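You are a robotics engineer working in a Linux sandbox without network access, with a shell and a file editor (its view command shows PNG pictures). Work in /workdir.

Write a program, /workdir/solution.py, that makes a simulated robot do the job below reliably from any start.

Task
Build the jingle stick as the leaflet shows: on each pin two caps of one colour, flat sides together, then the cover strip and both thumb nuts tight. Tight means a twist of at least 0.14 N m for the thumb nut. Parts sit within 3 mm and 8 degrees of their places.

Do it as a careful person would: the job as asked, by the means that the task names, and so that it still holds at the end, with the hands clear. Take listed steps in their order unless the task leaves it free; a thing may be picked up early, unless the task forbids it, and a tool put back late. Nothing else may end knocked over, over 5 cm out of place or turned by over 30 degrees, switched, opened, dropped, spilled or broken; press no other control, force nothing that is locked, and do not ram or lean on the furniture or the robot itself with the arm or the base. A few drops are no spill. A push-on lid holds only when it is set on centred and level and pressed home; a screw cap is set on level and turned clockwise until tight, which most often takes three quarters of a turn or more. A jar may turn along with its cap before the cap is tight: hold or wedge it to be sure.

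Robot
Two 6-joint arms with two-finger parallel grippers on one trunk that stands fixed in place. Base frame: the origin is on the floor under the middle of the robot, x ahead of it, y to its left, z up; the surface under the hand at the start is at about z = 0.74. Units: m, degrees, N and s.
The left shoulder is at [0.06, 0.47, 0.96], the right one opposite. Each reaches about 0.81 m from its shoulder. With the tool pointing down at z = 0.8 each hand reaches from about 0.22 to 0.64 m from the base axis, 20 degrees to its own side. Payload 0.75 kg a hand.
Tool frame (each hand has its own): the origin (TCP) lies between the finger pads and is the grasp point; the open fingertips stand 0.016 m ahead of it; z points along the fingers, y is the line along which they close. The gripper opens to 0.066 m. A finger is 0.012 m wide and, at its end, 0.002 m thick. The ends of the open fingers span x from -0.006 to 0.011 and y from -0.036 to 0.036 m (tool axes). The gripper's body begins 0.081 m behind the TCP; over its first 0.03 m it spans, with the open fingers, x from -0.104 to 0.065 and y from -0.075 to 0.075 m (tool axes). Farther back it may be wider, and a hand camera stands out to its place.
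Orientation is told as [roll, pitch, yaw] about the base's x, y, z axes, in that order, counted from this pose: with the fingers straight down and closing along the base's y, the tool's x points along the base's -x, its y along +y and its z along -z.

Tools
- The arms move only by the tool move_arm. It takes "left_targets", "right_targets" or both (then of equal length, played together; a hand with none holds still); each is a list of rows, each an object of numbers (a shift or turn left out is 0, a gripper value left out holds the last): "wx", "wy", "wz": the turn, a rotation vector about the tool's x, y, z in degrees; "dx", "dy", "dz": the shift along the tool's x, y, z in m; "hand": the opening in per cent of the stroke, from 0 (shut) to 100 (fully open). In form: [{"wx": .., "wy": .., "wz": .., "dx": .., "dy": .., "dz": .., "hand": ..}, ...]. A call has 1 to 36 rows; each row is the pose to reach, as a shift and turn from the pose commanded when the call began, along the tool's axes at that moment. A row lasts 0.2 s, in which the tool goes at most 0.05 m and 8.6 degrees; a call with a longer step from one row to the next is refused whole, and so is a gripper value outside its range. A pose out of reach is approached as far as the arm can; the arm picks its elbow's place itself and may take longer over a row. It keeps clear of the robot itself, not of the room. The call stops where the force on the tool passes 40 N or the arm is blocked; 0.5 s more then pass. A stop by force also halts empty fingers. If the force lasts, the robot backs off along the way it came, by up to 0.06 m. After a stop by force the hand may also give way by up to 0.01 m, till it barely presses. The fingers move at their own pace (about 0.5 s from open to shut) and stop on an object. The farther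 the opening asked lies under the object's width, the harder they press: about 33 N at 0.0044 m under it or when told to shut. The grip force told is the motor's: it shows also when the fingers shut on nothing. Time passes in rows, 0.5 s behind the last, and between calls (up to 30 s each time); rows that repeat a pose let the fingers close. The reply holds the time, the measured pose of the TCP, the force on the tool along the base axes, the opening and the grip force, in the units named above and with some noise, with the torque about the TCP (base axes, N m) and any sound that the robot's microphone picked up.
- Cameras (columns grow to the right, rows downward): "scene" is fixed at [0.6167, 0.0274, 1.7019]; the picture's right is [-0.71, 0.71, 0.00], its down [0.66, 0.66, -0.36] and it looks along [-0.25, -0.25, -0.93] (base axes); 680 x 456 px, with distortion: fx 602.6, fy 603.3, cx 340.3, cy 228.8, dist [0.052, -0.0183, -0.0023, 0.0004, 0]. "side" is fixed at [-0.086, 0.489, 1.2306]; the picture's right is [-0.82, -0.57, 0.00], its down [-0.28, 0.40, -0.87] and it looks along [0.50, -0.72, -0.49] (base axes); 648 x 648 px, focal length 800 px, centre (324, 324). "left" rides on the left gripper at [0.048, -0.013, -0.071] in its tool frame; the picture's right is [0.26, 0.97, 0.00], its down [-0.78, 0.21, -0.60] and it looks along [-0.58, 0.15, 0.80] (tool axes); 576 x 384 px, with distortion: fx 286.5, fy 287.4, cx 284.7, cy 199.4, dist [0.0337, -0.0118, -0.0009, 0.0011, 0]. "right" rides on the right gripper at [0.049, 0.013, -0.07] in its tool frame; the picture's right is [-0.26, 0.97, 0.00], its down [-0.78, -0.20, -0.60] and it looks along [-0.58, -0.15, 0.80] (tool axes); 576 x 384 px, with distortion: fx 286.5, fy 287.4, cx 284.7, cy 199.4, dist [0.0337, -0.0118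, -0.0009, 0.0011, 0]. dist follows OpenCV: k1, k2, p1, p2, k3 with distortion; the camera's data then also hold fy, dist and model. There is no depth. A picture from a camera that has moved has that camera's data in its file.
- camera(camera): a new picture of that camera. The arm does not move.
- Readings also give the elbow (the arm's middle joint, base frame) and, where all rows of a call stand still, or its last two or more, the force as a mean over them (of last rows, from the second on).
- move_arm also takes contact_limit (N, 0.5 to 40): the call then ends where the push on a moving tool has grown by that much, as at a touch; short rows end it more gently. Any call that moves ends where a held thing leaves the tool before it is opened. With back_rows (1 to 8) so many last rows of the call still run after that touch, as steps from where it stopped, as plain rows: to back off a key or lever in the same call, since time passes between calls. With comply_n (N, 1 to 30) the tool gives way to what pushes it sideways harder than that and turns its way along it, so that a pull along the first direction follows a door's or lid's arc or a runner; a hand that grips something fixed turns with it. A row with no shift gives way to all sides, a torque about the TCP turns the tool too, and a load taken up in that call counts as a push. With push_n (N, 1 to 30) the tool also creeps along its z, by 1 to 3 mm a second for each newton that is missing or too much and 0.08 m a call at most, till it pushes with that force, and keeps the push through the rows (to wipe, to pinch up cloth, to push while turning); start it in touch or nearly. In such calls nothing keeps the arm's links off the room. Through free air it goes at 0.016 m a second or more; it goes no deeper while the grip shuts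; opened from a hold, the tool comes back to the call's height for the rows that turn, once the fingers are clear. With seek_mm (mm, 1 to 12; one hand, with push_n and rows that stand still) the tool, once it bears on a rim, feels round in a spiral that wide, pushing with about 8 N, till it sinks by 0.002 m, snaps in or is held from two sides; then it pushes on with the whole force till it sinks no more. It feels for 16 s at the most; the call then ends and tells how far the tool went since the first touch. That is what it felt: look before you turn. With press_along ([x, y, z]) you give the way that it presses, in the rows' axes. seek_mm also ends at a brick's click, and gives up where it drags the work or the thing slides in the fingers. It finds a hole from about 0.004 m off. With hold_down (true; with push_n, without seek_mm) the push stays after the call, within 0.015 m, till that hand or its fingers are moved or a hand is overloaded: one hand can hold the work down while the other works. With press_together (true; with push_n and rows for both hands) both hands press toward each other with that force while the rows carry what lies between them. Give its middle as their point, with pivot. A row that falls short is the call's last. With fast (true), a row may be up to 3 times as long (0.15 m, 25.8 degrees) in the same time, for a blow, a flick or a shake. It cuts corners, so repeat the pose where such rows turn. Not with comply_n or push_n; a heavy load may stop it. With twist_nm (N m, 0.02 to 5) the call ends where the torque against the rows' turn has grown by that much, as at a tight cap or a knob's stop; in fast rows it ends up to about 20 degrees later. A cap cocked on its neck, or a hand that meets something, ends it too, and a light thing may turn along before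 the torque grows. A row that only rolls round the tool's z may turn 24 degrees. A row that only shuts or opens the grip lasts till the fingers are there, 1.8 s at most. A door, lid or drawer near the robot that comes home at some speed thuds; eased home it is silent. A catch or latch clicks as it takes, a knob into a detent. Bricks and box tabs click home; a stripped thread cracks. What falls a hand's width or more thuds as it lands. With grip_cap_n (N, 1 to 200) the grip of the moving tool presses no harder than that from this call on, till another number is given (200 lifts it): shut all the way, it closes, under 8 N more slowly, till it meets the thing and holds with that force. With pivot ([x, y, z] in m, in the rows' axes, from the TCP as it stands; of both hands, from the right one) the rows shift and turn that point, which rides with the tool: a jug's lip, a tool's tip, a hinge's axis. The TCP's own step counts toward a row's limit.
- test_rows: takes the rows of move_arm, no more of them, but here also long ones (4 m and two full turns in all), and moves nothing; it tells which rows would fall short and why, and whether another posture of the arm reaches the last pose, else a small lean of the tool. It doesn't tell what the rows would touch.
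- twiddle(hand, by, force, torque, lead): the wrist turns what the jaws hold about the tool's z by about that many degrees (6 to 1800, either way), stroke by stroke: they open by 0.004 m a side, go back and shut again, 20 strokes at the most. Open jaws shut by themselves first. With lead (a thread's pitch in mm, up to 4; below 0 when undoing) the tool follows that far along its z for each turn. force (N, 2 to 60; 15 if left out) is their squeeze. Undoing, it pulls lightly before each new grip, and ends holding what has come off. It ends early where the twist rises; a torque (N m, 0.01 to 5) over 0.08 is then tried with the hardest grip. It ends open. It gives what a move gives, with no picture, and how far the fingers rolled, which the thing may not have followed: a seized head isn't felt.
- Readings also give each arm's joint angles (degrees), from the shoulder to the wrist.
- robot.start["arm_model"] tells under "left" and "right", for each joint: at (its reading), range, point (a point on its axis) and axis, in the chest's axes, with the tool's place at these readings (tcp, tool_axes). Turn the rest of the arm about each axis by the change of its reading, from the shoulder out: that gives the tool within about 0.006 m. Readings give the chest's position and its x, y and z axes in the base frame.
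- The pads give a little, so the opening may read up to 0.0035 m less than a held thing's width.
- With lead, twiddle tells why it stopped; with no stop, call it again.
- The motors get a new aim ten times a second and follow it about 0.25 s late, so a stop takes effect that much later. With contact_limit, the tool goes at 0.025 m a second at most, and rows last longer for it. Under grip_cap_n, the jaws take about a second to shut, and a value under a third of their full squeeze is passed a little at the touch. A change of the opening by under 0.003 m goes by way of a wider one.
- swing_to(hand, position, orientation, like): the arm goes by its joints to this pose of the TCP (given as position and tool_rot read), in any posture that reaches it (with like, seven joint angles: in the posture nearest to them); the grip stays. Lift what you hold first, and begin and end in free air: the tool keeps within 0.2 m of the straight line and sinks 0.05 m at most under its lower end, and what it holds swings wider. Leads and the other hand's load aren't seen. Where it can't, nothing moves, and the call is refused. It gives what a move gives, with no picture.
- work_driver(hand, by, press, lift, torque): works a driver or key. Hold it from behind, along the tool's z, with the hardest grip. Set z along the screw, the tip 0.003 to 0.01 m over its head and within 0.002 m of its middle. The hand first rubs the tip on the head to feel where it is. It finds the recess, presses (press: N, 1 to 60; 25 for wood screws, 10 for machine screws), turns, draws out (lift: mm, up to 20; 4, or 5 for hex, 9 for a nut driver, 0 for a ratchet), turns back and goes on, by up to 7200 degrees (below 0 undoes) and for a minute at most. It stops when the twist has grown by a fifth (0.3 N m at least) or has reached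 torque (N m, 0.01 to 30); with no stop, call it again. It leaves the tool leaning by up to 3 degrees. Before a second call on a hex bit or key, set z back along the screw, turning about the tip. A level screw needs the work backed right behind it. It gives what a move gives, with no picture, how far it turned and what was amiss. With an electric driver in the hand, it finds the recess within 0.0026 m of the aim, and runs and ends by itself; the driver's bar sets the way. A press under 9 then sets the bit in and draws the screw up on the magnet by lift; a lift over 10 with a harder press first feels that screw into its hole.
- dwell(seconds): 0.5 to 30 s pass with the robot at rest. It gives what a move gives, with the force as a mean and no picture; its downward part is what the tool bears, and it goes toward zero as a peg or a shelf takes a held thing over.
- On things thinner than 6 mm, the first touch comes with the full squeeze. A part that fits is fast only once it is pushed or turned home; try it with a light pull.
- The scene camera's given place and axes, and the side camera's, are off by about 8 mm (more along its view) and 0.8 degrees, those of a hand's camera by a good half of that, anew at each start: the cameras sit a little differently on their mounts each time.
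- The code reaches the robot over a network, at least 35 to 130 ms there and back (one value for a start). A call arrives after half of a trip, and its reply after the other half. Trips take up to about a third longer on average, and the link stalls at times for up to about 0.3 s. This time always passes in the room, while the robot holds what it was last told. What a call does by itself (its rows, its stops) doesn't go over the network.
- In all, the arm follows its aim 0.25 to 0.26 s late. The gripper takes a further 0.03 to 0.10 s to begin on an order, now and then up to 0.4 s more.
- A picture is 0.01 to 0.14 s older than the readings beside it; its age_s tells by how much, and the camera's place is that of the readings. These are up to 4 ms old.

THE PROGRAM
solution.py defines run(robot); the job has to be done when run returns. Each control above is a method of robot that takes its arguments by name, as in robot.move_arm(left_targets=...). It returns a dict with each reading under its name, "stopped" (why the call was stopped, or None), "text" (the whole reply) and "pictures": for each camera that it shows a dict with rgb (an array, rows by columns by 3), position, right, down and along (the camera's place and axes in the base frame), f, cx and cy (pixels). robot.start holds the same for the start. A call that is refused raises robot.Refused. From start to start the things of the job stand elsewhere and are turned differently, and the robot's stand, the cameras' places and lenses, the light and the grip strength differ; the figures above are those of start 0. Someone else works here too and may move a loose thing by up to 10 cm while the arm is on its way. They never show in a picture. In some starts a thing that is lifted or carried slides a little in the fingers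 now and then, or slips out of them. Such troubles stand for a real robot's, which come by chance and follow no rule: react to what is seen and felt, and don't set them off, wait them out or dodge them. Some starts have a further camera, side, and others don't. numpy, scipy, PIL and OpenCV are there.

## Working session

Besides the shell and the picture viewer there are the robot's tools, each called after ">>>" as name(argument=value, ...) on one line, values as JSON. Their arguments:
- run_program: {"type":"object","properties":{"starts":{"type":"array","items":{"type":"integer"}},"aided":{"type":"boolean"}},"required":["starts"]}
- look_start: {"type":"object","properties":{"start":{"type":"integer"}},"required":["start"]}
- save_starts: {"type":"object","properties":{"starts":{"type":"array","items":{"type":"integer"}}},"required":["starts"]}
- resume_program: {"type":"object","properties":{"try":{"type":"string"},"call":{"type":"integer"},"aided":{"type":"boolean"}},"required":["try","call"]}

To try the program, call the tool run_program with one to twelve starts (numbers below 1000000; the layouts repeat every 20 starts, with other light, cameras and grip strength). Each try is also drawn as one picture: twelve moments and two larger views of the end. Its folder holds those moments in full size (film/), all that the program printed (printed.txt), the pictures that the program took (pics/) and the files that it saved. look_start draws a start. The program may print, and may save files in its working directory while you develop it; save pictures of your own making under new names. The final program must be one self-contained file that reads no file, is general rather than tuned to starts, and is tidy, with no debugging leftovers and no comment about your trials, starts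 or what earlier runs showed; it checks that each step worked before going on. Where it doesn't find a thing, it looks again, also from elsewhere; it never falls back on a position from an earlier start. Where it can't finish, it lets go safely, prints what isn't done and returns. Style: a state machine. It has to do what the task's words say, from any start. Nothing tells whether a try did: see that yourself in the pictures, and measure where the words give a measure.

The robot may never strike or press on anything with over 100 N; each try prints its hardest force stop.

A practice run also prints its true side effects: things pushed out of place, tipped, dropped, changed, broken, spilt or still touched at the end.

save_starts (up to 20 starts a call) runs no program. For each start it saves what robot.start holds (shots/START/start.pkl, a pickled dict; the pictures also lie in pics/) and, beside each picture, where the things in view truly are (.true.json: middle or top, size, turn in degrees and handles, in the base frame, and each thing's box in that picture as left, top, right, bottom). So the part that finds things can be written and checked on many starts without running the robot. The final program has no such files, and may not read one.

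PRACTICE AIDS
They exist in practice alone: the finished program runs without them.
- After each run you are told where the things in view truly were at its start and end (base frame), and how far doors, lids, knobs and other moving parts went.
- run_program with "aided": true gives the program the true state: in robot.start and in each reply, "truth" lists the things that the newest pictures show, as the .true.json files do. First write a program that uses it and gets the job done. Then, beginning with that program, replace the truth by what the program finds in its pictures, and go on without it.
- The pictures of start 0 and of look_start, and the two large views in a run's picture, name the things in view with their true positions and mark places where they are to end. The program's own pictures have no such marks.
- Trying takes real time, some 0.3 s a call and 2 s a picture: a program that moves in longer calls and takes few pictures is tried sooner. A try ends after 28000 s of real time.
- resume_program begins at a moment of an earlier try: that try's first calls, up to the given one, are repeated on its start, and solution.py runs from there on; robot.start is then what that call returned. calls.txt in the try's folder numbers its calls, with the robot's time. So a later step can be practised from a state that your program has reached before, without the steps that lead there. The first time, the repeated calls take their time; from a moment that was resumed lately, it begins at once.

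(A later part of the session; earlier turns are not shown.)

```bash
cd /workdir && cat src/10_base.py src/20_view.py
```

```text
import cv2
import numpy as np
from scipy import ndimage
from scipy.spatial.transform import Rotation

MM = 0.001
UP = np.array([0.0, 0.0, 1.0])
HAND_DOWN = np.diag([-1.0, 1.0, -1.0])
SIDES = ("left", "right")


# ----------------------------------------------------------------------------------------------------------------------
# Geometry and least squares
# ----------------------------------------------------------------------------------------------------------------------

def unit(v):
    v = np.asarray(v, float)
    return v / np.maximum(np.linalg.norm(v, axis=-1, keepdims=True), 1e-12)


def length(v):
    return float(np.linalg.norm(v))


def turn(vector):
    """The rotation matrix of a rotation vector (radians)."""
    return cv2.Rodrigues(np.asarray(vector, float))[0]


def turn_of(matrix):
    return Rotation.from_matrix(matrix).as_rotvec()


def yawed(angle):
    return turn([0.0, 0.0, angle])


def heading(angle):
    return np.array([np.cos(angle), np.sin(angle), 0.0])


def wrapped(angle):
    return (angle + np.pi) % (2 * np.pi) - np.pi


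def angle_between(a, b):
    return float(np.arccos(np.clip(unit(a) @ unit(b), -1, 1)))


def nearest_rotation(matrix):
    u, _, vt = np.linalg.svd(matrix)
    return u @ vt


def frame_along(axis):
    """A rotation whose z axis is the given one."""
    z = unit(axis)
    x = unit(np.cross([0.0, 1.0, 0.0] if abs(z[1]) < 0.9 else [1.0, 0.0, 0.0], z))
    return np.column_stack([x, np.cross(z, x), z])


def tool_attitude(yaw, tilt=0.0):
    """Tool axes with the fingers down, leaning by tilt so that their tips point along the heading yaw."""
    return yawed(yaw) @ turn([0.0, -tilt, 0.0]) @ HAND_DOWN


class Pose:
    """A place and the axes of a thing."""

    def __init__(self, p, R=None):
        self.p = np.array(p, float)
        self.R = np.eye(3) if R is None else np.array(R, float)

    def __matmul__(self, other):
        return Pose(self.p + self.R @ other.p, self.R @ other.R)

    def inverse(self):
        return Pose(-self.R.T @ self.p, self.R.T)

    def at(self, local):
        return np.asarray(local, float) @ self.R.T + self.p

    def local(self, points):
        return (np.asarray(points, float) - self.p) @ self.R

    def shifted(self, shift):
        return Pose(self.p + shift, self.R)

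    def nudged(self, step):
        """The pose after a shift step[:3] and a turn step[3:], both along the outer frame's axes."""
        return Pose(self.p + step[:3], turn(step[3:]) @ self.R)

    def toward(self, other, share):
        return Pose(self.p + share * (other.p - self.p), self.R @ turn(share * turn_of(self.R.T @ other.R)))

    @property
    def yaw(self):
        return float(np.arctan2(self.R[1, 0], self.R[0, 0]))

    @property
    def lean(self):
        """How far the z axis is from the vertical, whichever way up."""
        return float(np.arccos(min(1.0, abs(self.R[2, 2]))))


def solve(residuals, start, sigma, rounds=4, centre=None, outlier=2.0):
    """Robust least squares with a Gaussian prior; residuals are in units of their noise. Gives x and its covariance."""
    x = np.array(start, float)
    sigma = np.asarray(sigma, float)
    centre = np.zeros_like(x) if centre is None else centre
    free = np.flatnonzero(sigma > 0)
    covariance = np.zeros((len(x), len(x)))
    for _ in range(rounds):
        r = residuals(x)
        jacobian = np.empty((len(r), len(free)))
        for column, k in enumerate(free):
            probe = x.copy()
            probe[k] += 1e-6
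            jacobian[:, column] = (residuals(probe) - r) * 1e6 * sigma[k]
        weighted = jacobian / (1 + (r / outlier) ** 2)[:, None]
        inverse = np.linalg.inv(weighted.T @ jacobian + np.eye(len(free)))
        x[free] -= sigma[free] * (inverse @ (weighted.T @ r + (x - centre)[free] / sigma[free]))
        covariance[np.ix_(free, free)] = inverse * np.outer(sigma[free], sigma[free])
    return x, covariance


# ----------------------------------------------------------------------------------------------------------------------
# Kinematics
# ----------------------------------------------------------------------------------------------------------------------

class Chain:
    """One arm's joints, as the readings describe them."""

    def __init__(self, start, side):
        model = start["arm_model"][side]
        chest = Pose(start["chest position"], nearest_rotation(np.array(start["chest axes"], float).T))
        self.used = [i for i, axis in enumerate(model["axis"]) if length(axis) > 0.5]
        self.zero = np.radians(model["at"])[self.used]
        self.limits = np.radians(model["range"])[self.used]
        self.points = chest.at(np.array(model["point"])[self.used])
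        self.axes = unit(np.array(model["axis"])[self.used] @ chest.R.T)
        self.tool = chest @ Pose(model["tcp"], nearest_rotation(np.array(model["tool_axes"], float).T))
        self.shoulder = self.points[1]
        self.cross = np.array([np.cross(np.eye(3), axis) for axis in self.axes])

    def many(self, q):
        """Tool places, tool axes and Jacobians for an array of joint angles."""
        R = np.tile(np.eye(3), (len(q), 1, 1))
        t = np.zeros((len(q), 3))
        axes, points = [], []
        for i, K in enumerate(self.cross):
            axes.append(R @ self.axes[i])
            points.append(R @ self.points[i] + t)
            a = (q[:, i] - self.zero[i])[:, None, None]
            R = R @ (np.eye(3) + np.sin(a) * K + (1 - np.cos(a)) * (K @ K))
            t = points[-1] - R @ self.points[i]
        p = R @ self.tool.p + t
        axes, points = np.stack(axes, 1), np.stack(points, 1)
        jacobian = np.concatenate([np.cross(axes, p[:, None] - points), axes], 2).transpose(0, 2, 1)
        return p, R @ self.tool.R, jacobian

    def pose(self, q):
        p, R, _ = self.many(q[None])
        return Pose(p[0], R[0])

    def joints(self, pose, near, model=None):
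        """The joint angles next to near that give the pose, and whether it is reached."""
        q = near.copy()
        for _ in range(40):
            p, R, jacobian = (model or self.many)(q[None])
            error = np.r_[pose.p - p[0], 0.3 * turn_of(pose.R @ R[0].T)]
            if length(error) < 2e-6:
                break
            J = jacobian[0] * np.array([1, 1, 1, 0.3, 0.3, 0.3])[:, None]
            step = np.linalg.solve(J.T @ J + (1e-7 + 0.02 * error @ error) * np.eye(6), J.T @ error)
            q += step * min(1.0, 0.5 / np.abs(step).max())
        return q, length(error) < 1e-4


def read_pose(reading, side):
    R = Rotation.from_euler("xyz", reading[side + "_tool_rot"], degrees=True).as_matrix() @ HAND_DOWN
    return Pose(reading[side + "_position"], R)


class Lens:
    """A camera's projection, with distortion."""

    def __init__(self, picture):
        self.f = np.array([picture["f"], picture.get("fy", picture["f"])], float)
        self.c = np.array([picture["cx"], picture["cy"]], float)
        self.dist = np.array(picture.get("dist", np.zeros(5)), float)

    def pixels(self, points):
        xy = np.clip(points[..., :2] / np.maximum(points[..., 2:], 1e-3), -1.7, 1.7)
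        x, y = xy[..., 0], xy[..., 1]
        k1, k2, p1, p2, k3 = self.dist
        r = x * x + y * y
        gain = 1 + r * (k1 + r * (k2 + r * k3))
        bent = [x * gain + 2 * p1 * x * y + p2 * (r + 2 * x * x), y * gain + p1 * (r + 2 * y * y) + 2 * p2 * x * y]
        return np.stack(bent, -1) * self.f + self.c

    def rays(self, uv):
        uv = np.asarray(uv, float)
        K = np.array([[self.f[0], 0, self.c[0]], [0, self.f[1], self.c[1]], [0, 0, 1]])
        xy = cv2.undistortPoints(uv.reshape(-1, 1, 2), K, self.dist).reshape(uv.shape)
        return np.concatenate([xy, np.ones(uv.shape[:-1] + (1,))], -1)


def camera_pose(picture):
    axes = np.array([picture["right"], picture["down"], picture["along"]], float).T
    return Pose(picture["position"], nearest_rotation(axes))


def sample(image, uv):
    """The image's values at an array (rows by columns by 2) of pixel places."""
    uv = uv.astype(np.float32)
    return cv2.remap(image, uv[..., 0], uv[..., 1], cv2.INTER_LINEAR, borderMode=cv2.BORDER_REPLICATE)


# ----------------------------------------------------------------------------------------------------------------------
# The things of the job (sizes in m; heights of parts from their own underside)
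# ----------------------------------------------------------------------------------------------------------------------

TABLE_Z = 0.74
MAT_Z = TABLE_Z + 0.009
BOARD_HALF = np.array([0.15, 0.36])
PEDESTAL = 0.008
PLATFORM_X, PLATFORM_TOP = 0.185, 0.83

COLOURS = ("blue", "yellow", "green", "red")
PIN_X = dict(zip(COLOURS, (-0.066, -0.022, 0.022, 0.066)))
STUD_X = (-0.108, 0.108)
PADDLE_TOP, POST_TOP, PIN_TOP, STUD_TOP = 0.013, 0.0305, 0.035, 0.045
HEAD_HALF, HEAD_END, NECK, HANDLE_END = 0.0206, -0.126, 0.129, 0.240
DOT_RADIUS = 0.0077

CAP_HEIGHT, CAP_RIM, CAP_FLAT, CAP_HOLE = 0.006, 0.016, 0.013, 0.003
STRIP_HALF, STRIP_HEIGHT, STUD_HOLE, PIN_HOLE = np.array([0.1238, 0.0109]), 0.0065, 0.0029, 0.0022
NUT_RADIUS, NUT_HEIGHT, NUT_HOLE = 0.010, 0.0095, 0.0028
NUT_HOME, NUT_TRAVEL, PITCH = 0.0428, 0.004, 0.0007

TIP_Z = 0.016
STROKE = 0.066


# ----------------------------------------------------------------------------------------------------------------------
# Pictures
# ----------------------------------------------------------------------------------------------------------------------

def ramp(value, low, high):
    return np.clip((value - low) / (high - low), 0, 1)


# How much a pixel looks like a material, from its log colour ratios u (red to green) and v (blue to green) beside the mat's.
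MATERIALS = {
    "red": lambda u, v: ramp(u + 1.2 * np.minimum(v, 0), 0.15, 0.5),
    "green": lambda u, v: ramp(-u, 0.05, 0.35) * ramp(-v + 0.1 * u, 0.0, 0.12),
    "blue": lambda u, v: ramp(v, 0.08, 0.3) * ramp(-u, -0.1, 0.05),
    "yellow": lambda u, v: ramp(-v - 1.1 * u, 0.1, 0.45) * ramp(u, -0.1, 0.0),
    "brass": lambda u, v: ramp(-v - 1.1 * u, 0.08, 0.3) * ramp(u, -0.1, 0.0),
    "wood": lambda u, v: ramp(u - v, 0.2, 0.42) * ramp(-v - 1.1 * u, 0.3, 0.15) * ramp(u + v, 0.45, 0.3),
    "mat": lambda u, v: ramp(np.hypot(u, v), 0.11, 0.05),
}


def mat_colour(rgb):
    """The colour cast of the grey mat: the commonest near-neutral colour of middling brightness."""
    logs = np.log(cv2.GaussianBlur(rgb.astype(np.float32), (0, 0), 2.0)[::3, ::3].reshape(-1, 3) + 8)
    u, v, level = logs[:, 0] - logs[:, 1], logs[:, 2] - logs[:, 1], logs.mean(1)
    neutral = (np.abs(u + 0.04) < 0.2) & (np.abs(v + 0.06) < 0.25) & (level > np.log(60))
    if neutral.sum() < 50:
        return np.ones(3)
    counts, us, vs = np.histogram2d(u[neutral], v[neutral], 50, [[-0.3, 0.2], [-0.35, 0.25]])
    counts = ndimage.gaussian_filter(counts, 1.2)
    peaks = (counts == ndimage.maximum_filter(counts, 7)) & (counts > 0.12 * counts.max())
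    i, j = np.argwhere(peaks)[0]
    near = neutral & (np.abs(u - us[i]) < 0.035) & (np.abs(v - vs[j]) < 0.045)
    return np.exp([np.median(u[near]), 0.0, np.median(v[near])])


def finger_edges(width):
    """Points on the straight edges of both fingers, the edges' directions and a point inside each, in tool axes."""
    points, along, inside = [], [], []
    for s in (1, -1):
        y = width / 2 / MM
        for d in np.linspace(3, 26, 8):
            points.append([8.07 + 0.21 * d, s * (y + 2.27 + 0.42 * d), 16 - d])
            along.append([0.21, s * 0.42, -1])
            inside.append([4 + 0.21 * d, s * y, 16 - d])
        for x in np.linspace(0.5, 5.5, 5):
            points.append([x, s * y, 16])
            along.append([1, 0, 0])
            inside.append([x, s * (y + 3), 12])
        for d in np.linspace(3, 55, 10):
            points.append([-1.71 - 0.36 * d, s * (y + 0.1 * d), 16 - d])
            along.append([-0.36, s * 0.1, -1])
            inside.append([0.3 - 0.36 * d, s * (y + 4 + 0.1 * d), 16 - d])
    return np.array(points) * MM, unit(along), np.array(inside) * MM


def finger_outlines(width):
    """For each finger, a polygon in tool axes that covers it as its own hand's camera sees it."""
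    shape = np.array([[-30, 8, -62], [-16, 4, -24], [-1.7, 0, 16], [8.1, 0, 16], [8.1, 2.3, 16], [17.5, 21, -29],
                      [22, 33, -34], [22, 60, -36], [-10, 60, -62]]) * MM
    return [(shape + [0, width / 2, 0]) * [1, s, 1] for s in (1, -1)]


class View:
    """A picture with its colours beside the mat's, and the place it was taken from."""

    def __init__(self, picture, cast, arm=None):
        self.lens = Lens(picture)
        self.pose = camera_pose(picture)
        self.rgb = (cv2.GaussianBlur(picture["rgb"].astype(np.float32), (0, 0), 0.7) + 8) / cast.astype(np.float32)
        logs = np.log(self.rgb)
        self.u, self.v = logs[..., 0] - logs[..., 1], logs[..., 2] - logs[..., 1]
        self.bright = self.rgb.mean(-1)
        self.level = np.log(self.bright)
        self.scores = {}
        self.free = np.ones(self.u.shape, np.float32)
        self.arm = arm
        if arm:
            self.q = arm.chain.joints(self.pose @ arm.nominal_mount.inverse(), arm.q)[0]
            self.width = arm.width
            self.refresh()

    def refresh(self):
        """Takes over the arm's newest calibration."""
        self.tool = self.arm.true_pose(self.q)
        self.pose = self.tool @ self.arm.mount
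        self.free[:] = 1
        for outline in finger_outlines(self.width):
            dense = np.concatenate([np.linspace(a, b, 6) for a, b in zip(outline, np.roll(outline, -1, 0))])
            polygon = np.round(self.pixels(self.tool.at(dense))).astype(np.int32)
            cv2.fillPoly(self.free, [polygon], 0)
        self.free[[0, 1, -2, -1]] = 0
        self.free[:, [0, 1, -2, -1]] = 0

    def hide(self, points):
        """Leaves out of later measurements what lies behind a thing."""
        hull = cv2.convexHull(np.round(self.pixels(points)).astype(np.int32))
        cv2.fillPoly(self.free, [hull], 0)

    def score(self, material):
        if material not in self.scores:
            lit = ramp(self.bright, 16, 26)
            self.scores[material] = (MATERIALS[material](self.u, self.v) * lit).astype(np.float32)
        return self.scores[material]

    def pixels(self, points):
        return self.lens.pixels(self.pose.local(points))

    def on_level(self, uv, z):
        rays = self.lens.rays(uv) @ self.pose.R.T
        return self.pose.p + rays * ((z - self.pose.p[2]) / np.minimum(rays[..., 2:], -1e-3))

    def scale(self, point):
        """Pixels per metre at a point."""
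        return self.lens.f[0] / max(self.pose.local(point)[2], 0.01)

    def sees(self, points):
        points = np.atleast_2d(points)
        return (sample(self.free, self.pixels(points)[None])[0] > 0.99) & (self.pose.local(points)[:, 2] > 0.03)

    def normals(self, points, along, inside):
        """Where outline points fall in the picture, and the outline's outward direction there."""
        uv = self.pixels(points)
        tangent = unit(self.pixels(points + 1e-4 * along) - uv)
        normal = tangent[:, ::-1] * [1, -1]
        return uv, normal * np.where(((uv - self.pixels(inside)) * normal).sum(1) < 0, -1, 1)[:, None]

    def edges(self, uv, normal, score, reach, least):
        """How far along each normal the score falls off, and whether it clearly does so. Without a score, the points
        ring a hole, and whatever differs from the colour round it counts as inside."""
        t = np.arange(-np.ceil(reach) - 4, np.ceil(reach) + 4.1, 0.5)
        places = uv[:, None] + normal[:, None] * t[:, None]
        colours = sample(self.rgb, places)
        if score is None:
            logs = np.log(colours)
            logs -= np.median(logs[:, -5:].reshape(-1, 3), axis=0)
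            level = logs.mean(2)
            profile = np.minimum(np.abs(level) + 1.5 * np.linalg.norm(logs - level[..., None], axis=2), 0.7)
        else:
            profile = sample(score, places)
        rows = np.arange(len(uv))[:, None]
        fall = profile[:, 4:-12] - profile[:, 12:-4]
        k = (fall * (1 - 0.4 * (t[8:-8] / (reach + 0.5)) ** 2)).argmax(1)[:, None] + 8
        found = fall[rows, k - 8][:, 0] > least
        window = colours[rows, k + np.arange(-6, 7)]
        change, beyond = window[:, :3].mean(1) - window[:, -3:].mean(1), unit(window[:, -3:].mean(1))
        change -= 0.7 * (change * beyond).sum(1, keepdims=True) * beyond
        slope = np.maximum(((window[:, :-2] - window[:, 2:]) * change[:, None]).sum(2), 0)
        weight = np.maximum(slope - 0.5 * slope.max(1, keepdims=True), 0) + 1e-9
        offset = t[k[:, 0]] + weight @ np.arange(-2.5, 2.6, 0.5) / weight.sum(1)
        found &= sample(self.free, places)[rows, k + np.array([-4, 0, 6])].min(1) > 0.99
        return offset, found

    def blobs(self, material, level=0.5):
        """Patches of a material: outline, outlines of their holes."""
        mask = (self.score(material) > level).astype(np.uint8)
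        mask = cv2.morphologyEx(mask, cv2.MORPH_OPEN, np.ones((2, 2), np.uint8), anchor=(0, 0))
        mask = np.roll(mask, (1, 1), (0, 1))
        outlines, tree = cv2.findContours(mask, cv2.RETR_CCOMP, cv2.CHAIN_APPROX_NONE)
        for i, outline in enumerate(outlines):
            if tree[0, i, 3] < 0 and len(outline) >= 12:
                yield outline, [hole for j, hole in enumerate(outlines) if tree[0, j, 3] == i]

    def around(self, outline, image, gap=4.0):
        """The image's values on a ring just outside an outline."""
        points = outline[:, 0].astype(float)
        return sample(image, (points + gap * unit(points - points.mean(0)))[None])[0]
```

```bash
cd /workdir && cat src/30_arm.py
```

```text
# ----------------------------------------------------------------------------------------------------------------------
# The arms
# ----------------------------------------------------------------------------------------------------------------------

class Setback(Exception):
    """A step did not work; the state machine looks again and decides how to go on."""


def overhead(_):
    """A height for the empty hand that clears everything on the table."""
    return MAT_Z + 0.11


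class Arm:
    """One arm: where it truly is, and moves that allow for the friction of its joints."""

    # Spread of the calibration: joint offsets, sag under the arm's weight, shift of the base, camera mount.
    SPREAD = np.r_[0.02, 0.015, 0.015, 0.05, 0.05, 0.05, 0, 0.02, 0.02, 0.02, 0.03, 0, [0.006] * 3,
                   [0.005] * 3, [0.005] * 3]
    # Friction: how far a moving joint trails its aim, how surely it stops, and the least step that a wrist joint makes.
    BAND = np.radians([0.27, 0.8, 0.5, 0.04, 0.06, 0.08])
    DOUBT = np.radians([0.08, 0.18, 0.25, 0.07, 0.1, 0.1])
    JUMP = np.radians([0.0, 0.0, 0.0, 0.5, 0.6, 0.5])
    LEAST_ELBOW, WRIST_REACH = np.radians(25), 0.6

    def __init__(self, robot, side):
        self.robot, self.side = robot, side
        self.sign = 1 if side == "left" else -1
        self.chain = Chain(robot.start, side)
        picture = robot.start["pictures"][side]
        self.nominal_mount = read_pose(robot.start, side).inverse() @ camera_pose(picture)
        self.cast = mat_colour(picture["rgb"])
        self.calibration = np.zeros(len(self.SPREAD))
        self.q = self.chain.zero.copy()
        self.take(robot.start)
        self.aim = self.q.copy()
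        self.bias = np.zeros(6)
        self.band = self.BAND.copy()
        self.way = np.zeros(6)

    def take(self, reply):
        """Notes the readings. The joint angles are told coarsely, so the tool's pose refines them."""
        q, pose = np.radians(reply[self.side + "_joint angles"])[self.chain.used], read_pose(reply, self.side)
        p, R, jacobian = self.chain.many(q[None])
        weights = np.repeat([20.0, 1.5], 3)
        J, error = jacobian[0] * weights[:, None], np.r_[pose.p - p[0], turn_of(pose.R @ R[0].T)] * weights
        self.q = q + np.linalg.solve(J.T @ J + np.eye(6), J.T @ error)
        self.width = reply[self.side + "_grip_width"]
        self.squeeze = reply[self.side + "_finger_force"]
        self.force = np.array(reply[self.side + "_contact_force"], float)
        self.twist = float(reply[self.side + "_ft_torque"][2])

    # Where the hand truly is

    def true_many(self, q, calibration=None):
        c = self.calibration if calibration is None else calibration
        lever = self.chain.many(q)[2][:, 2]
        p, R, jacobian = self.chain.many(q + c[:6] + c[6:12] * lever)
        return p + c[12:15], R, jacobian

    def true_pose(self, q):
        p, R, _ = self.true_many(q[None])
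        return Pose(p[0], R[0])

    @property
    def tool(self):
        return self.true_pose(self.q)

    @property
    def mount(self):
        return self.nominal_mount.nudged(self.calibration[15:])

    def bearing(self, point):
        """The heading from the shoulder to a point."""
        return float(np.arctan2(*(point - self.chain.shoulder)[1::-1]))

    def slack(self, pose):
        """How much farther out than this the wrist could go."""
        return self.WRIST_REACH - length(pose.at([0, 0, -0.2]) - self.chain.shoulder)

    def posture(self, pose):
        """Joint angles, elbow up, that truly give the pose with room to spare; None if there are none."""
        if not 0 < self.slack(pose) < 0.4:
            return None
        bearing = self.bearing(pose.at([0, 0, -0.2]))
        guess = np.radians([0.0, 25.0, 75.0, 0.0, 80.0, 0.0])
        guess[0] = bearing * np.sign(self.chain.axes[0, 2])
        spin = wrapped(np.arctan2(-pose.R[0, 1], pose.R[1, 1]) - bearing)
        guess[5] = spin * np.sign(self.chain.axes[5, 2])
        q, reached = self.chain.joints(pose, guess, self.true_many)
        low, high = self.chain.limits.T + np.radians([[4], [-4]])
        fits = (q > low).all() and (q < high).all() and q[2] > self.LEAST_ELBOW and q[4] > np.radians(15)
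        return q if reached and fits else None

    # Moving

    def follow(self, path, grip=None):
        """Takes the joints through a list of angles, a row or a few for each. A joint that moves is aimed beyond its goal
        by the friction's dead band; at rest it is aimed at the band's middle, so that it does not creep on."""
        while path:
            q, way, aims = self.q, np.zeros(6), [self.aim]
            for goal in path[:24]:
                moving = np.abs(goal - q) > np.radians([0.03, 0.02, 0.03, 0.06, 0.05, 0.08])
                q, way = np.where(moving, goal, q), np.where(moving, np.sign(goal - q), way)
                aims.append(q + self.bias + way * self.band)
            path = path[24:]
            aims += [] if path else [aims[-1], q + self.bias]
            poses, rows = [self.chain.pose(aim) for aim in aims], []
            for last, pose in zip(poses, poses[1:]):
                parts = int(max(length(pose.p - last.p) / 0.048, length(turn_of(last.R.T @ pose.R)) / 0.147)) + 1
                rows += [self.row(poses[0].inverse() @ last.toward(pose, (k + 1) / parts), grip) for k in range(parts)]
            stopped = self.send(rows, aims[-1])
            if stopped:
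                raise Setback(stopped)
            self.learn(way, np.clip(q - self.q, -0.02, 0.02) * np.abs(way))

    def learn(self, way, miss):
        """Corrects the friction model by where the joints that were driven came to rest."""
        reversed_ = way * self.way < 0
        self.band = np.clip(self.band + 0.12 * reversed_ * way * miss, 0.4 * self.BAND, 1.8 * self.BAND)
        self.bias += 0.7 * miss
        self.way = np.where(way != 0, way, self.way)

    @staticmethod
    def row(step, grip):
        row = dict(zip(("dx", "dy", "dz", "wx", "wy", "wz"), np.r_[step.p, np.degrees(turn_of(step.R))].tolist()))
        if grip is not None:
            row["hand"] = float(np.clip(100 * grip / STROKE, 0, 100))
        return row

    def send(self, rows, aim, **options):
        """Plays rows that end with the joints aimed at aim, and tells why they were stopped if they were."""
        try:
            reply = self.robot.move_arm(**{self.side + "_targets": rows}, **options)
        except self.robot.Refused as refusal:
            raise Setback(f"a move was refused: {refusal}") from refusal
        self.take(reply)
        self.aim = self.q + self.bias if reply["stopped"] else aim
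        return reply["stopped"]

    def line(self, pose, step=0.01, grip=None):
        """Goes straight to a true pose, by step metres a row."""
        start, q, path = self.tool, self.q, []
        rows = int(max(length(pose.p - start.p) / step, length(turn_of(start.R.T @ pose.R)) / min(12 * step, 0.11))) + 1
        for k in range(rows):
            q, reached = self.chain.joints(start.toward(pose, (k + 1) / rows), q, self.true_many)
            if not reached:
                raise Setback("a move is out of reach")
            path.append(q)
        self.follow(path, grip)

    def lift(self, height, grip=None):
        self.follow(self.riser(self.q, self.tool.p[2] + height, 0.006)[1:], grip)

    def glide(self, place, step=0.003):
        """Goes straight to a place without turning."""
        self.line(Pose(place, self.tool.R), step)

    def settle(self, pose, within, height, lean, tries=6, slant=(0.0, 0.0)):
        """Creeps up on a true pose, or on the line through it with that slant, until it is met. The big joints stop less
        surely than the wrist's, so each step uses those that promise the smallest miss."""
        weigh = np.diag(1 / np.array([within, within, height, lean, lean, 0.005]))
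        weigh[:2, 2] = -np.array(slant) / within
        for _ in range(tries):
            p, R, jacobian = self.true_many(self.q[None])
            miss = weigh @ np.r_[pose.p - p[0], turn_of(pose.R @ R[0].T)]
            if max(length(miss[:2]), abs(miss[2]), length(miss[3:5]), abs(miss[5])) < 1:
                return
            J, options = weigh @ jacobian[0], []
            for big in np.ndindex(2, 2, 2):
                step = np.linalg.lstsq(J * np.r_[big, 1, 1, 1], miss, rcond=None)[0] * np.r_[big, 1, 1, 1]
                doubt = (step != 0) * np.where(step * self.way < 0, 1.5, 1.0) * self.DOUBT
                options.append((length(J @ step - miss) ** 2 + length(J * doubt) ** 2, step))
            step = min(options, key=lambda option: option[0])[1]
            step[np.linalg.norm(J * step, axis=0) < 0.4] = 0
            run_up = np.sign(step) * self.JUMP * (np.abs(step) < self.JUMP)
            rows = int(length((jacobian[0] @ step)[:3]) / 0.004) + 1
            self.follow([self.q - run_up] * 2 * int(run_up.any()) + list(np.linspace(self.q, self.q + step, rows + 1)[1:]))

    def thread(self, pose, within, lean, depth):
        """Passes down through a true pose more exactly than a straight move would, along the arc of the shoulder alone,
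        and tells whether it got to about that depth below."""
        shoulder = self.true_many(self.q[None])[2][0, :3, 1]
        arc = shoulder / shoulder[2]
        self.settle(pose.shifted(0.0065 * arc), within, 0.003, lean, 10, arc[:2])
        for _ in range(3):
            dip = np.eye(6)[1] * (pose.p[2] - depth - self.tool.p[2]) / shoulder[2]
            self.follow(list(np.linspace(self.q, self.q + dip, 4)[1:]))
            if self.tool.p[2] < pose.p[2] - 0.65 * depth:
                return True
        return False

    def swing_path(self, start, goal):
        """A path by the joints, in steps that a row can take."""
        p, R, _ = self.chain.many(np.linspace(start, goal, 13))
        shift = np.linalg.norm(np.diff(p, axis=0), axis=1).max() * 12
        spin = max(length(turn_of(a.T @ b)) for a, b in zip(R, R[1:])) * 12
        return list(np.linspace(start, goal, int(max(shift / 0.036, spin / 0.12)) + 2)[1:])

    def at_height(self, q, z):
        """The joint angles that put the tool straight above or below where q does."""
        pose = self.true_pose(q)
        moved, reached = self.chain.joints(pose.shifted(UP * (z - pose.p[2])), q, self.true_many)
        return moved if reached else q

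    def riser(self, q, z, step=0.015):
        """The joint angles on the way straight up to the height z."""
        path, start = [q], self.true_pose(q).p[2]
        for height in np.linspace(start, z, int(np.ceil(max(z - start, 0) / step)) + 1)[1:]:
            path.append(self.at_height(path[-1], height))
        return path

    def travel(self, pose, floor, grip=None):
        """Goes to a true pose through free air; floor gives the least height for each tool pose on the way."""
        goal = self.posture(pose)
        if goal is None:
            raise Setback("a place is out of reach")
        here = self.tool
        if length((pose.p - here.p)[:2]) < 0.015 and length(turn_of(here.R.T @ pose.R)) < 0.15:
            return self.line(pose, 0.012, grip)
        swing = [self.q] + self.swing_path(self.q, goal)
        heights = ndimage.maximum_filter1d([floor(self.true_pose(q)) for q in swing], 3)
        heights = np.maximum(heights, np.linspace(here.p[2], pose.p[2], len(swing)))
        over = [self.at_height(q, z) for q, z in zip(swing[1:-1], heights[1:-1])]
        self.follow(self.riser(self.q, heights[0])[1:] + over + self.riser(goal, heights[-1])[::-1], grip)

    def roll(self, angle, pace, **options):
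        """Turns the hand about its own axis, clockwise as seen from the wrist, by pace radians a row."""
        turns = np.linspace(0, np.degrees(angle), int(np.ceil(abs(angle) / pace)) + 1)[1:]
        return self.send([{"wz": float(degrees)} for degrees in turns], self.aim - angle * np.eye(6)[5], **options)

    def grip(self, width):
        """Opens or shuts the fingers with the arm at rest."""
        self.send([self.row(Pose(np.zeros(3)), width)], self.aim)

    # Looking

    def look(self):
        return View(self.robot.camera(camera=self.side)["pictures"][self.side], self.cast, self)

    def look_pose(self, target, yaw, tilt, distance):
        """The tool pose from which a point shows in the free part of the picture, ahead of the fingertips."""
        R = tool_attitude(yaw, tilt)
        spot = self.mount.p + distance * unit([-0.3, 0.05 * self.sign, 1.0])
        return Pose(target - R @ spot, R)

    def park(self):
        place = self.chain.shoulder + [0.29, 0.0, 0.0]
        place[1:] = 0.5 * self.sign, TABLE_Z + 0.27
        if length(self.tool.p - place) > 0.03:
            self.travel(Pose(place, HAND_DOWN), overhead)
```

```bash
cd /workdir && cat src/35_fit.py src/40_calib.py
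```

```text
# ----------------------------------------------------------------------------------------------------------------------
# Measuring a part: its outline is laid onto the edges in the pictures
# ----------------------------------------------------------------------------------------------------------------------

class Outline:
    """Points of a part's edges, in its own axes, with the picture whose values fall off across them."""

    def __init__(self, points, along, inside, score, rough=0.0, least=0.35):
        self.points, self.along, self.inside = points, along, inside
        self.score, self.least, self.hidden = score, least, np.zeros(len(points), bool)
        self.rough = np.broadcast_to(rough, len(points))

    def behind(self, hulls, pose, view):
        """Leaves out the points that fall on other things, which are given by points on their rims."""
        uv = view.pixels(pose.at(self.points))
        for hull in hulls:
            corners = cv2.convexHull(view.pixels(hull).astype(np.float32))[:, 0]
            sides, spans = np.roll(corners, -1, 0) - corners, uv[:, None] - corners
            self.hidden |= (sides[:, 0] * spans[..., 1] > sides[:, 1] * spans[..., 0]).all(1)
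        return self

    def riding(self, offset, play):
        """The outline as one of the thing that its part rides on."""
        self.points, self.inside, self.along = offset.at(self.points), offset.at(self.inside), self.along @ offset.R.T
        self.rough = self.rough + play
        return self


def circle(radius, centre, count):
    """Points of a level circle and its directions there."""
    angles = np.arange(count) * 2 * np.pi / count
    out = np.column_stack([np.cos(angles), np.sin(angles), np.zeros(count)])
    return centre + radius * out, np.cross(UP, out)


def disc_edge(radius, centre, count, score, least=0.35):
    points, along = circle(radius, centre, count)
    return Outline(points, along, np.tile(centre, (count, 1)), score, least=least)


def round_edge(pose, view, rings, count, score):
    """The silhouette of a round part made of rings (radius, height, roughness)."""
    circles = [circle(radius, UP * z, count) for radius, z, _ in rings]
    points, along = (np.concatenate(part) for part in zip(*circles))
    keep = cv2.convexHull(view.pixels(pose.at(points)).astype(np.float32), returnPoints=False)[:, 0]
    rough = np.repeat([ring[2] for ring in rings], count)
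    return Outline(points[keep], along[keep], points[keep] * [0, 0, 1], score, rough[keep])


def slab_edge(pose, view, sides, height, score, pitch=0.004):
    """The silhouette of a slab along sides ((x, y), (x, y)) that run anticlockwise round it."""
    points, along = [], []
    for a, b in np.array(sides):
        count = int(length(b - a) / pitch) + 2
        points.append(np.linspace(a, b, count))
        along.append(np.tile(unit(b - a), (count, 1)))
    points, along = (np.pad(np.concatenate(part), ((0, 0), (0, 1))) for part in (points, along))
    outward = np.cross(along, UP)
    eye = pose.local(view.pose.p)
    facing = ((eye - points) * outward).sum(1) > 0
    points[:, 2] = np.where(facing == (eye[2] > 0), 0.0, height)
    return Outline(points, along, points - 0.003 * outward, score)


def mirrored(*sides):
    """Sides on the -y flank of a slab, and their twins on the other flank."""
    return list(sides) + [((b[0], -b[1]), (a[0], -a[1])) for a, b in sides]


def cap_outlines(pose, view, colour):
    """A cap's z axis points out of its flat side."""
    rings = [(0.0152, -CAP_HEIGHT / 2, 0.6 * MM), (0.0133, 0.0018, 0.2 * MM)]
    return [round_edge(pose, view, rings, 63, view.score(colour)),
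            disc_edge(CAP_HOLE, UP * 0.0028, 20, -strength(view, colour), 0.15)]


def nut_outlines(pose, view):
    rings = [(NUT_RADIUS, s * NUT_HEIGHT / 2, 0.15 * MM) for s in (1, -1)]
    eye = unit(pose.local(view.pose.p))
    hole = disc_edge(NUT_HOLE, UP * np.sign(eye[2]) * NUT_HEIGHT / 2, 16, None, 0.2)
    hole.hidden |= abs(eye[2]) < 0.45
    return [round_edge(pose, view, rings, 40, view.score("brass")), hole]


def strip_outlines(pose, view):
    (x, y), top = STRIP_HALF, STRIP_HEIGHT * (pose.local(view.pose.p)[2] > 0)
    sides = mirrored(((0.003 - x, -y), (x - 0.003, -y))) + [((s * x, -s * 0.008), (s * x, s * 0.008)) for s in (1, -1)]
    holes = [(at, STUD_HOLE) for at in STUD_X] + [(at, PIN_HOLE) for at in PIN_X.values()]
    return [slab_edge(pose, view, sides, STRIP_HEIGHT, view.score("wood") - view.score("mat"), 0.006),
            *(disc_edge(radius, np.array([at, 0, top]), 12, None, 0.2) for at, radius in holes)]


def paddle_outlines(pose, view):
    """The paddle's x axis runs from the middle of the pins to the handle."""
    head = mirrored(((-0.114, -HEAD_HALF), (0.118, -HEAD_HALF))) + [((HEAD_END, 0.011), (HEAD_END, -0.011))]
    handle = mirrored(((0.14, -0.0123), (0.222, -0.0145)), ((0.2335, -0.0125), (0.2385, -0.0065)))
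    rings = (0.009, PADDLE_TOP), (0.009, POST_TOP), (0.003, STUD_TOP)
    posts = [pose.at(np.concatenate([circle(radius, [x, 0, z], 12)[0] for radius, z in rings])) for x in STUD_X]
    found = [slab_edge(pose, view, head, PADDLE_TOP, (view.score("wood") - view.score("mat")) / 1.5),
             slab_edge(pose, view, handle, PADDLE_TOP, view.score("red")),
             *(disc_edge(DOT_RADIUS, np.array([x, 0, PADDLE_TOP]), 20, view.score(colour)) for colour, x in PIN_X.items())]
    return [outline.behind(posts, pose, view) for outline in found]


class Fit:
    """A part's pose as fitted to pictures, with how well each of its outlines was met."""

    def __init__(self, outlines, guess, views, spread, search=0.004, frames=None):
        """spread: how far guess may be off, in its shifts and turns. frames: per view, the frame that guess is in."""
        self.pose = guess
        frames = frames or [Pose(np.zeros(3))] * len(views)
        blurs = len(outlines(frames[0] @ guess, views[0]))
        x, spread = np.zeros(6 + blurs), np.r_[spread, np.full(blurs, 0.45)]
        for reach in [search] + [r for r in (0.008, 0.004, 0.002, 0.0012, 0.001) if r < search or r == 0.001]:
            edges = [self.edges(outlines, frame, view, reach) for frame, view in zip(frames, views)]

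            def misses(x):
                pose = guess.nudged(x[:6])
                return [((view.pixels((frame @ pose).at(e["points"])) - e["edge"]) * e["normal"]).sum(1)
                        + x[6:][e["part"]] for frame, view, e in zip(frames, views, edges)]

            def residuals(x):
                return np.concatenate([(m / e["noise"])[e["found"]] for m, e in zip(misses(x), edges)])

            x, covariance = solve(residuals, x, spread, 3)
            self.pose = guess.nudged(x[:6])
        self.error = np.sqrt(np.diag(covariance))[:6]
        self.cost = float(np.sum((x / np.maximum(spread, 1e-9)) ** 2))
        self.met, self.shown = [], []
        for miss, e in zip(misses(x), edges):
            ratio = np.where(e["found"], np.abs(miss) / e["noise"], 3.0)
            self.cost += float(np.where(e["shown"], np.minimum(ratio, 3.0) ** 2, 2.0).sum())
            self.met.append(np.bincount(e["part"], (ratio < 2.5) & e["shown"]))
            self.shown.append(np.bincount(e["part"], e["shown"]))
            e["miss"] = miss
        self.sightings = edges

    def edges(self, outlines, frame, view, reach):
        pose = frame @ self.pose
        parts = []
        for index, outline in enumerate(outlines(pose, view)):
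            points = pose.at(outline.points)
            scale = view.lens.f[0] / np.maximum(view.pose.local(points)[:, 2], 0.05)
            uv, normal = view.normals(points, outline.along @ pose.R.T, pose.at(outline.inside))
            shown = view.sees(points) & ~outline.hidden
            pixels = float(np.clip(reach * np.median(scale[shown] if shown.any() else scale), 1.5, 30))
            offset, found = view.edges(uv, normal, outline.score, pixels, outline.least)
            noise = np.hypot(np.hypot(0.4, outline.rough * scale), (reach > 0.001) * pixels / 6)
            parts.append(dict(points=outline.points, edge=uv + normal * offset[:, None], normal=normal, noise=noise,
                              found=found & shown, shown=shown, part=np.full(len(uv), index)))
        return {key: np.concatenate([part[key] for part in parts]) for key in parts[0]}

    def support(self, part=None):
        """The share of an outline's visible points (or of all) that lie on an edge, in the view where it is least."""
        pick = slice(None) if part is None else slice(part, part + 1)
        return min(met[pick].sum() / max(shown[pick].sum(), 20) for met, shown in zip(self.met, self.shown))

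    def weakest(self):
        """The support of the worst outline that shows well."""
        met, shown = np.sum(self.met, 0), np.sum(self.shown, 0)
        return float(np.min(met[shown >= 12] / shown[shown >= 12], initial=1.0))


# ----------------------------------------------------------------------------------------------------------------------
# Calibration: the readings are off by degrees, so each arm is measured against marks that its camera sees
# ----------------------------------------------------------------------------------------------------------------------

def strength(view, colour):
    """How strongly coloured the pixels are; it dips where a cap has its hole."""
    return {"red": view.u, "green": -view.u, "blue": view.v - view.u, "yellow": view.u - view.v}[colour]


def footprint(view, outline, z):
    """Middle, length and breadth of an outline laid onto the level z."""
    points = view.on_level(cv2.convexHull(outline)[:, 0], z)
    middle, sides, _ = cv2.minAreaRect((points[:, :2] / MM).astype(np.float32))
    return np.r_[np.array(middle) * MM, z], max(sides) * MM, min(sides) * MM


def on_work_surface(view, outline):
    """Whether a patch lies amid mat or wood, unlike the prints on the leaflet."""
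    ground = np.maximum(view.score("mat") * (view.u < 0.045), view.score("wood"))
    return all(view.around(outline, ground, gap).mean() > 0.4 for gap in (4.0, 8.0))


def hole_in(view, colour, outline, radius):
    """The pixel place of the round pale spot of that radius (pixels) near the middle of a patch, or None."""
    x, y, w, h = cv2.boundingRect(outline)
    patch = strength(view, colour)[y:y + h, x:x + w]
    dip = cv2.GaussianBlur(patch, (0, 0), 1.3 * radius) - cv2.GaussianBlur(patch, (0, 0), 0.55 * radius)
    rows, columns = np.mgrid[:h, :w]
    dip[np.hypot(columns / w - 0.5, rows / h - 0.5) > 0.22] = 0
    row, column = np.unravel_index(dip.argmax(), dip.shape)
    distance = np.hypot(columns - column, rows - row)
    ring = (distance > 1.6 * radius) & (distance < 2.2 * radius)
    if dip.max() < 0.04 or ring.sum() < 8:
        return None
    paleness = np.exp(-patch)
    low, high = np.median(paleness[ring]), paleness[row, column]
    weight = ramp(paleness, low + 0.35 * (high - low), low + 0.65 * (high - low) + 1e-6) * (distance < 2 * radius)
    if weight[ring].mean() > 0.04 or not 0.35 < weight.sum() / (np.pi * radius ** 2) < 1.7:
        return None
    return np.array([x, y]) + np.array([(weight * columns).sum(), (weight * rows).sum()]) / weight.sum()


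def dot_centre(outline):
    """The middle of a round dot whose outline the pin may notch, or None."""
    hull = cv2.convexHull(outline)
    depth = np.array([cv2.pointPolygonTest(hull, (float(x), float(y)), True) for x, y in outline[:, 0]])
    smooth = outline[depth < 0.8]
    if len(smooth) < max(12, 0.45 * len(outline)):
        return None
    centre, axes, _ = cv2.fitEllipse(smooth)
    return np.array(centre) if abs(cv2.contourArea(hull) / (np.pi * axes[0] * axes[1] / 4) - 1) < 0.08 else None


def strip_holes(view):
    """The pixel places of small dark spots in wood."""
    level = view.level
    filled = cv2.morphologyEx(level, cv2.MORPH_CLOSE, cv2.getStructuringElement(cv2.MORPH_ELLIPSE, (23, 23)))
    darkness = (filled - level) * view.free
    labels, _ = ndimage.label(darkness > 0.4)
    for index, box in enumerate(ndimage.find_objects(labels)):
        rows, columns = (slice(max(s.start - 2, 0), s.stop + 2) for s in box)
        part = labels[rows, columns] == index + 1
        if not 6 <= part.sum() <= 450:
            continue
        shade = 1 - np.exp(-darkness[rows, columns]) * 1.0
        weight = ramp(shade, 0.4 * shade[part].max(), 0.65 * shade[part].max()) * ndimage.binary_dilation(part)
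        y, x = ndimage.center_of_mass(weight)
        uv = np.array([columns.start + x, rows.start + y])
        radius = np.sqrt(weight.sum() / np.pi)
        if max(part.shape) - 4 > 3.2 * radius + 1:
            continue
        ring = (uv + (1.4 * radius + 2.5) * np.array([heading(a)[:2] for a in np.arange(0, 6.2, 0.4)]))[None]
        u, v = sample(view.u, ring), sample(view.v, ring)
        if sample(view.free, ring).min() > 0.99 and u.min() > 0.08 and u.max() < 0.6 and (u + v).min() > -0.06:
            yield uv, radius


def find_marks(view):
    """Well defined points in a picture: (kind, pixel place, likely height, its spread)."""
    marks = []
    cap_z, dot_z, strip_z = MAT_Z + PEDESTAL + CAP_HEIGHT / 2, MAT_Z + PADDLE_TOP, MAT_Z + PEDESTAL + STRIP_HEIGHT
    for colour in COLOURS:
        for outline, _ in view.blobs(colour):
            middle, long, broad = footprint(view, outline, cap_z)
            if length(middle - view.pose.p) > 0.5 or view.around(outline, view.free, 2.0).min() < 0.99:
                continue
            if 0.026 < broad and long < 0.046 and on_work_surface(view, outline):
                uv = hole_in(view, colour, outline, CAP_HOLE * view.scale(middle))
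                if uv is not None:
                    marks.append((colour + " cap", uv, cap_z, 0.003))
            elif 0.0115 < broad and long < 0.0195 and view.around(outline, view.score("wood")).mean() > 0.6:
                uv = dot_centre(outline)
                if uv is not None:
                    marks.append((colour + " dot", uv, dot_z, 0.0002))
    for uv, radius in strip_holes(view):
        point = view.on_level(uv, strip_z)
        if length(point - view.pose.p) < 0.4 and 0.0015 < radius / view.scale(point) < 0.0045:
            marks.append(("strip hole", uv, strip_z, 0.0003))
    return marks


def finger_sightings(arm, views):
    """Edge points of the open fingers, which stand still in all of a hand's pictures, and their normals."""
    view = views[-1]
    darkness = -np.mean([v.bright for v in views], axis=0)
    darkness = ramp(darkness, -85, -50) + darkness / 150
    points, along, inside = finger_edges(view.width)
    offset, eye = arm.calibration[15:].copy(), view.pose
    for reach in (30, 20, 10, 5, 3):
        view.pose = arm.nominal_mount.nudged(offset)
        uv, normal = view.normals(points, along, inside)
        t = np.arange(-reach, reach + 0.1, 0.5)
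        profile = sample(darkness.astype(np.float32), uv[:, None] + normal[:, None] * t[:, None])
        if reach <= 5:
            profile = sample(-np.mean([v.bright for v in views], axis=0) / 60, uv[:, None] + normal[:, None] * t[:, None])
        fall = profile[:, :-2] - profile[:, 2:]
        near = np.abs(t[1:-1] - t[1:-1][fall.argmax(1)][:, None]) < 2
        weight = np.maximum(fall - 0.5 * fall.max(1, keepdims=True), 0) * near + 1e-9
        edge = uv + normal * (weight @ t[1:-1] / weight.sum(1))[:, None]
        good = (fall.max(1) > 0.08) & (edge > 3).all(1) & (edge < np.array(darkness.shape[::-1]) - 4).all(1)

        def residuals(x):
            seen = view.lens.pixels(arm.nominal_mount.nudged(x).local(points))
            return ((seen - edge) * normal).sum(1)[good] / max(0.5, reach / 6)

        offset = solve(residuals, offset, arm.SPREAD[15:])[0]
    view.pose = eye
    arm.calibration[15:] = offset
    return points[good], edge[good], normal[good]


def gather_marks(views, tolerance):
    """Groups the sightings of one and the same mark: (place, height, spread, [(view, pixel place)])."""
    groups = []
    for view in views:
        for kind, uv, z, spread in view.marks:
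            if kind == "strip hole" and tolerance > 0.015:
                continue
            point = view.on_level(uv, z)
            same = [g for g in groups if g["kind"] == kind and length(np.median(g["points"], 0) - point) < tolerance]
            if not same:
                same = [dict(kind=kind, z=z, spread=spread, points=[], seen=[])]
                groups += same
            same[0]["points"].append(point)
            same[0]["seen"].append((view, uv))
    return [g for g in groups if len({id(view) for view, _ in g["seen"]}) >= 2]


def calibrate(arms, views):
    """Adjusts the arms' calibrations and the marks' places together. Gives the marks and each arm's misses (pixels)."""
    arms = [arm for arm in arms if any(view.arm is arm for view in views)]
    own = [[view for view in views if view.arm is arm] for arm in arms]
    fingers = [finger_sightings(arm, mine) for arm, mine in zip(arms, own)]
    size, groups, misses = len(Arm.SPREAD), [], {}
    for tolerance, noise in ((0.07, 6.0), (0.03, 1.5), (0.008, 0.5)):
        for view in views:
            view.refresh()
            view.marks = view.marks if tolerance == 0.03 else find_marks(view)
        groups = gather_marks(views, tolerance)
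        if not groups:
            break
        places = np.array([np.r_[np.median(g["points"], 0)[:2], g["z"]] for g in groups])
        seen = [[(mine.index(view), k, *uv) for k, g in enumerate(groups) for view, uv in g["seen"] if view in mine]
                for mine in own]
        seen = [np.array(rows, float).reshape(-1, 4) for rows in seen]
        cameras = {}

        def pixel_misses(x, n):
            arm, c, rows = arms[n], x[n * size:(n + 1) * size], seen[n]
            key = n, c.tobytes()
            if key not in cameras:
                p, R, _ = arm.true_many(np.array([view.q for view in own[n]]), c)
                mount = arm.nominal_mount.nudged(c[15:])
                points, edge, normal = fingers[n]
                beside = ((own[n][0].lens.pixels(mount.local(points)) - edge) * normal).sum(1)
                cameras[key] = p + R @ mount.p, R @ mount.R, beside
            p, R, beside = cameras[key]
            index = rows[:, 0].astype(int)
            points = x[len(arms) * size:].reshape(-1, 3)[rows[:, 1].astype(int)]
            return own[n][0].lens.pixels(np.einsum("nij,ni->nj", R[index], points - p[index])) - rows[:, 2:], beside

        def residuals(x):
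            parts = [pixel_misses(x, n) for n in range(len(arms))]
            return np.concatenate([np.r_[marks.ravel() / noise, beside / 0.8] for marks, beside in parts])

        start = np.concatenate([arm.calibration for arm in arms] + [places.ravel()])
        centre = np.r_[np.zeros(len(arms) * size), places.ravel()]
        sigma = np.concatenate([Arm.SPREAD] * len(arms) + [[0.05, 0.05, g["spread"]] for g in groups])
        x = solve(residuals, start, sigma, 5, centre)[0]
        for n, arm in enumerate(arms):
            arm.calibration = x[n * size:(n + 1) * size].copy()
            misses[arm.side] = np.linalg.norm(pixel_misses(x, n)[0], axis=1)
        for g, place in zip(groups, x[len(arms) * size:].reshape(-1, 3)):
            g["place"] = place
    for view in views:
        view.refresh()
    return groups, misses
```

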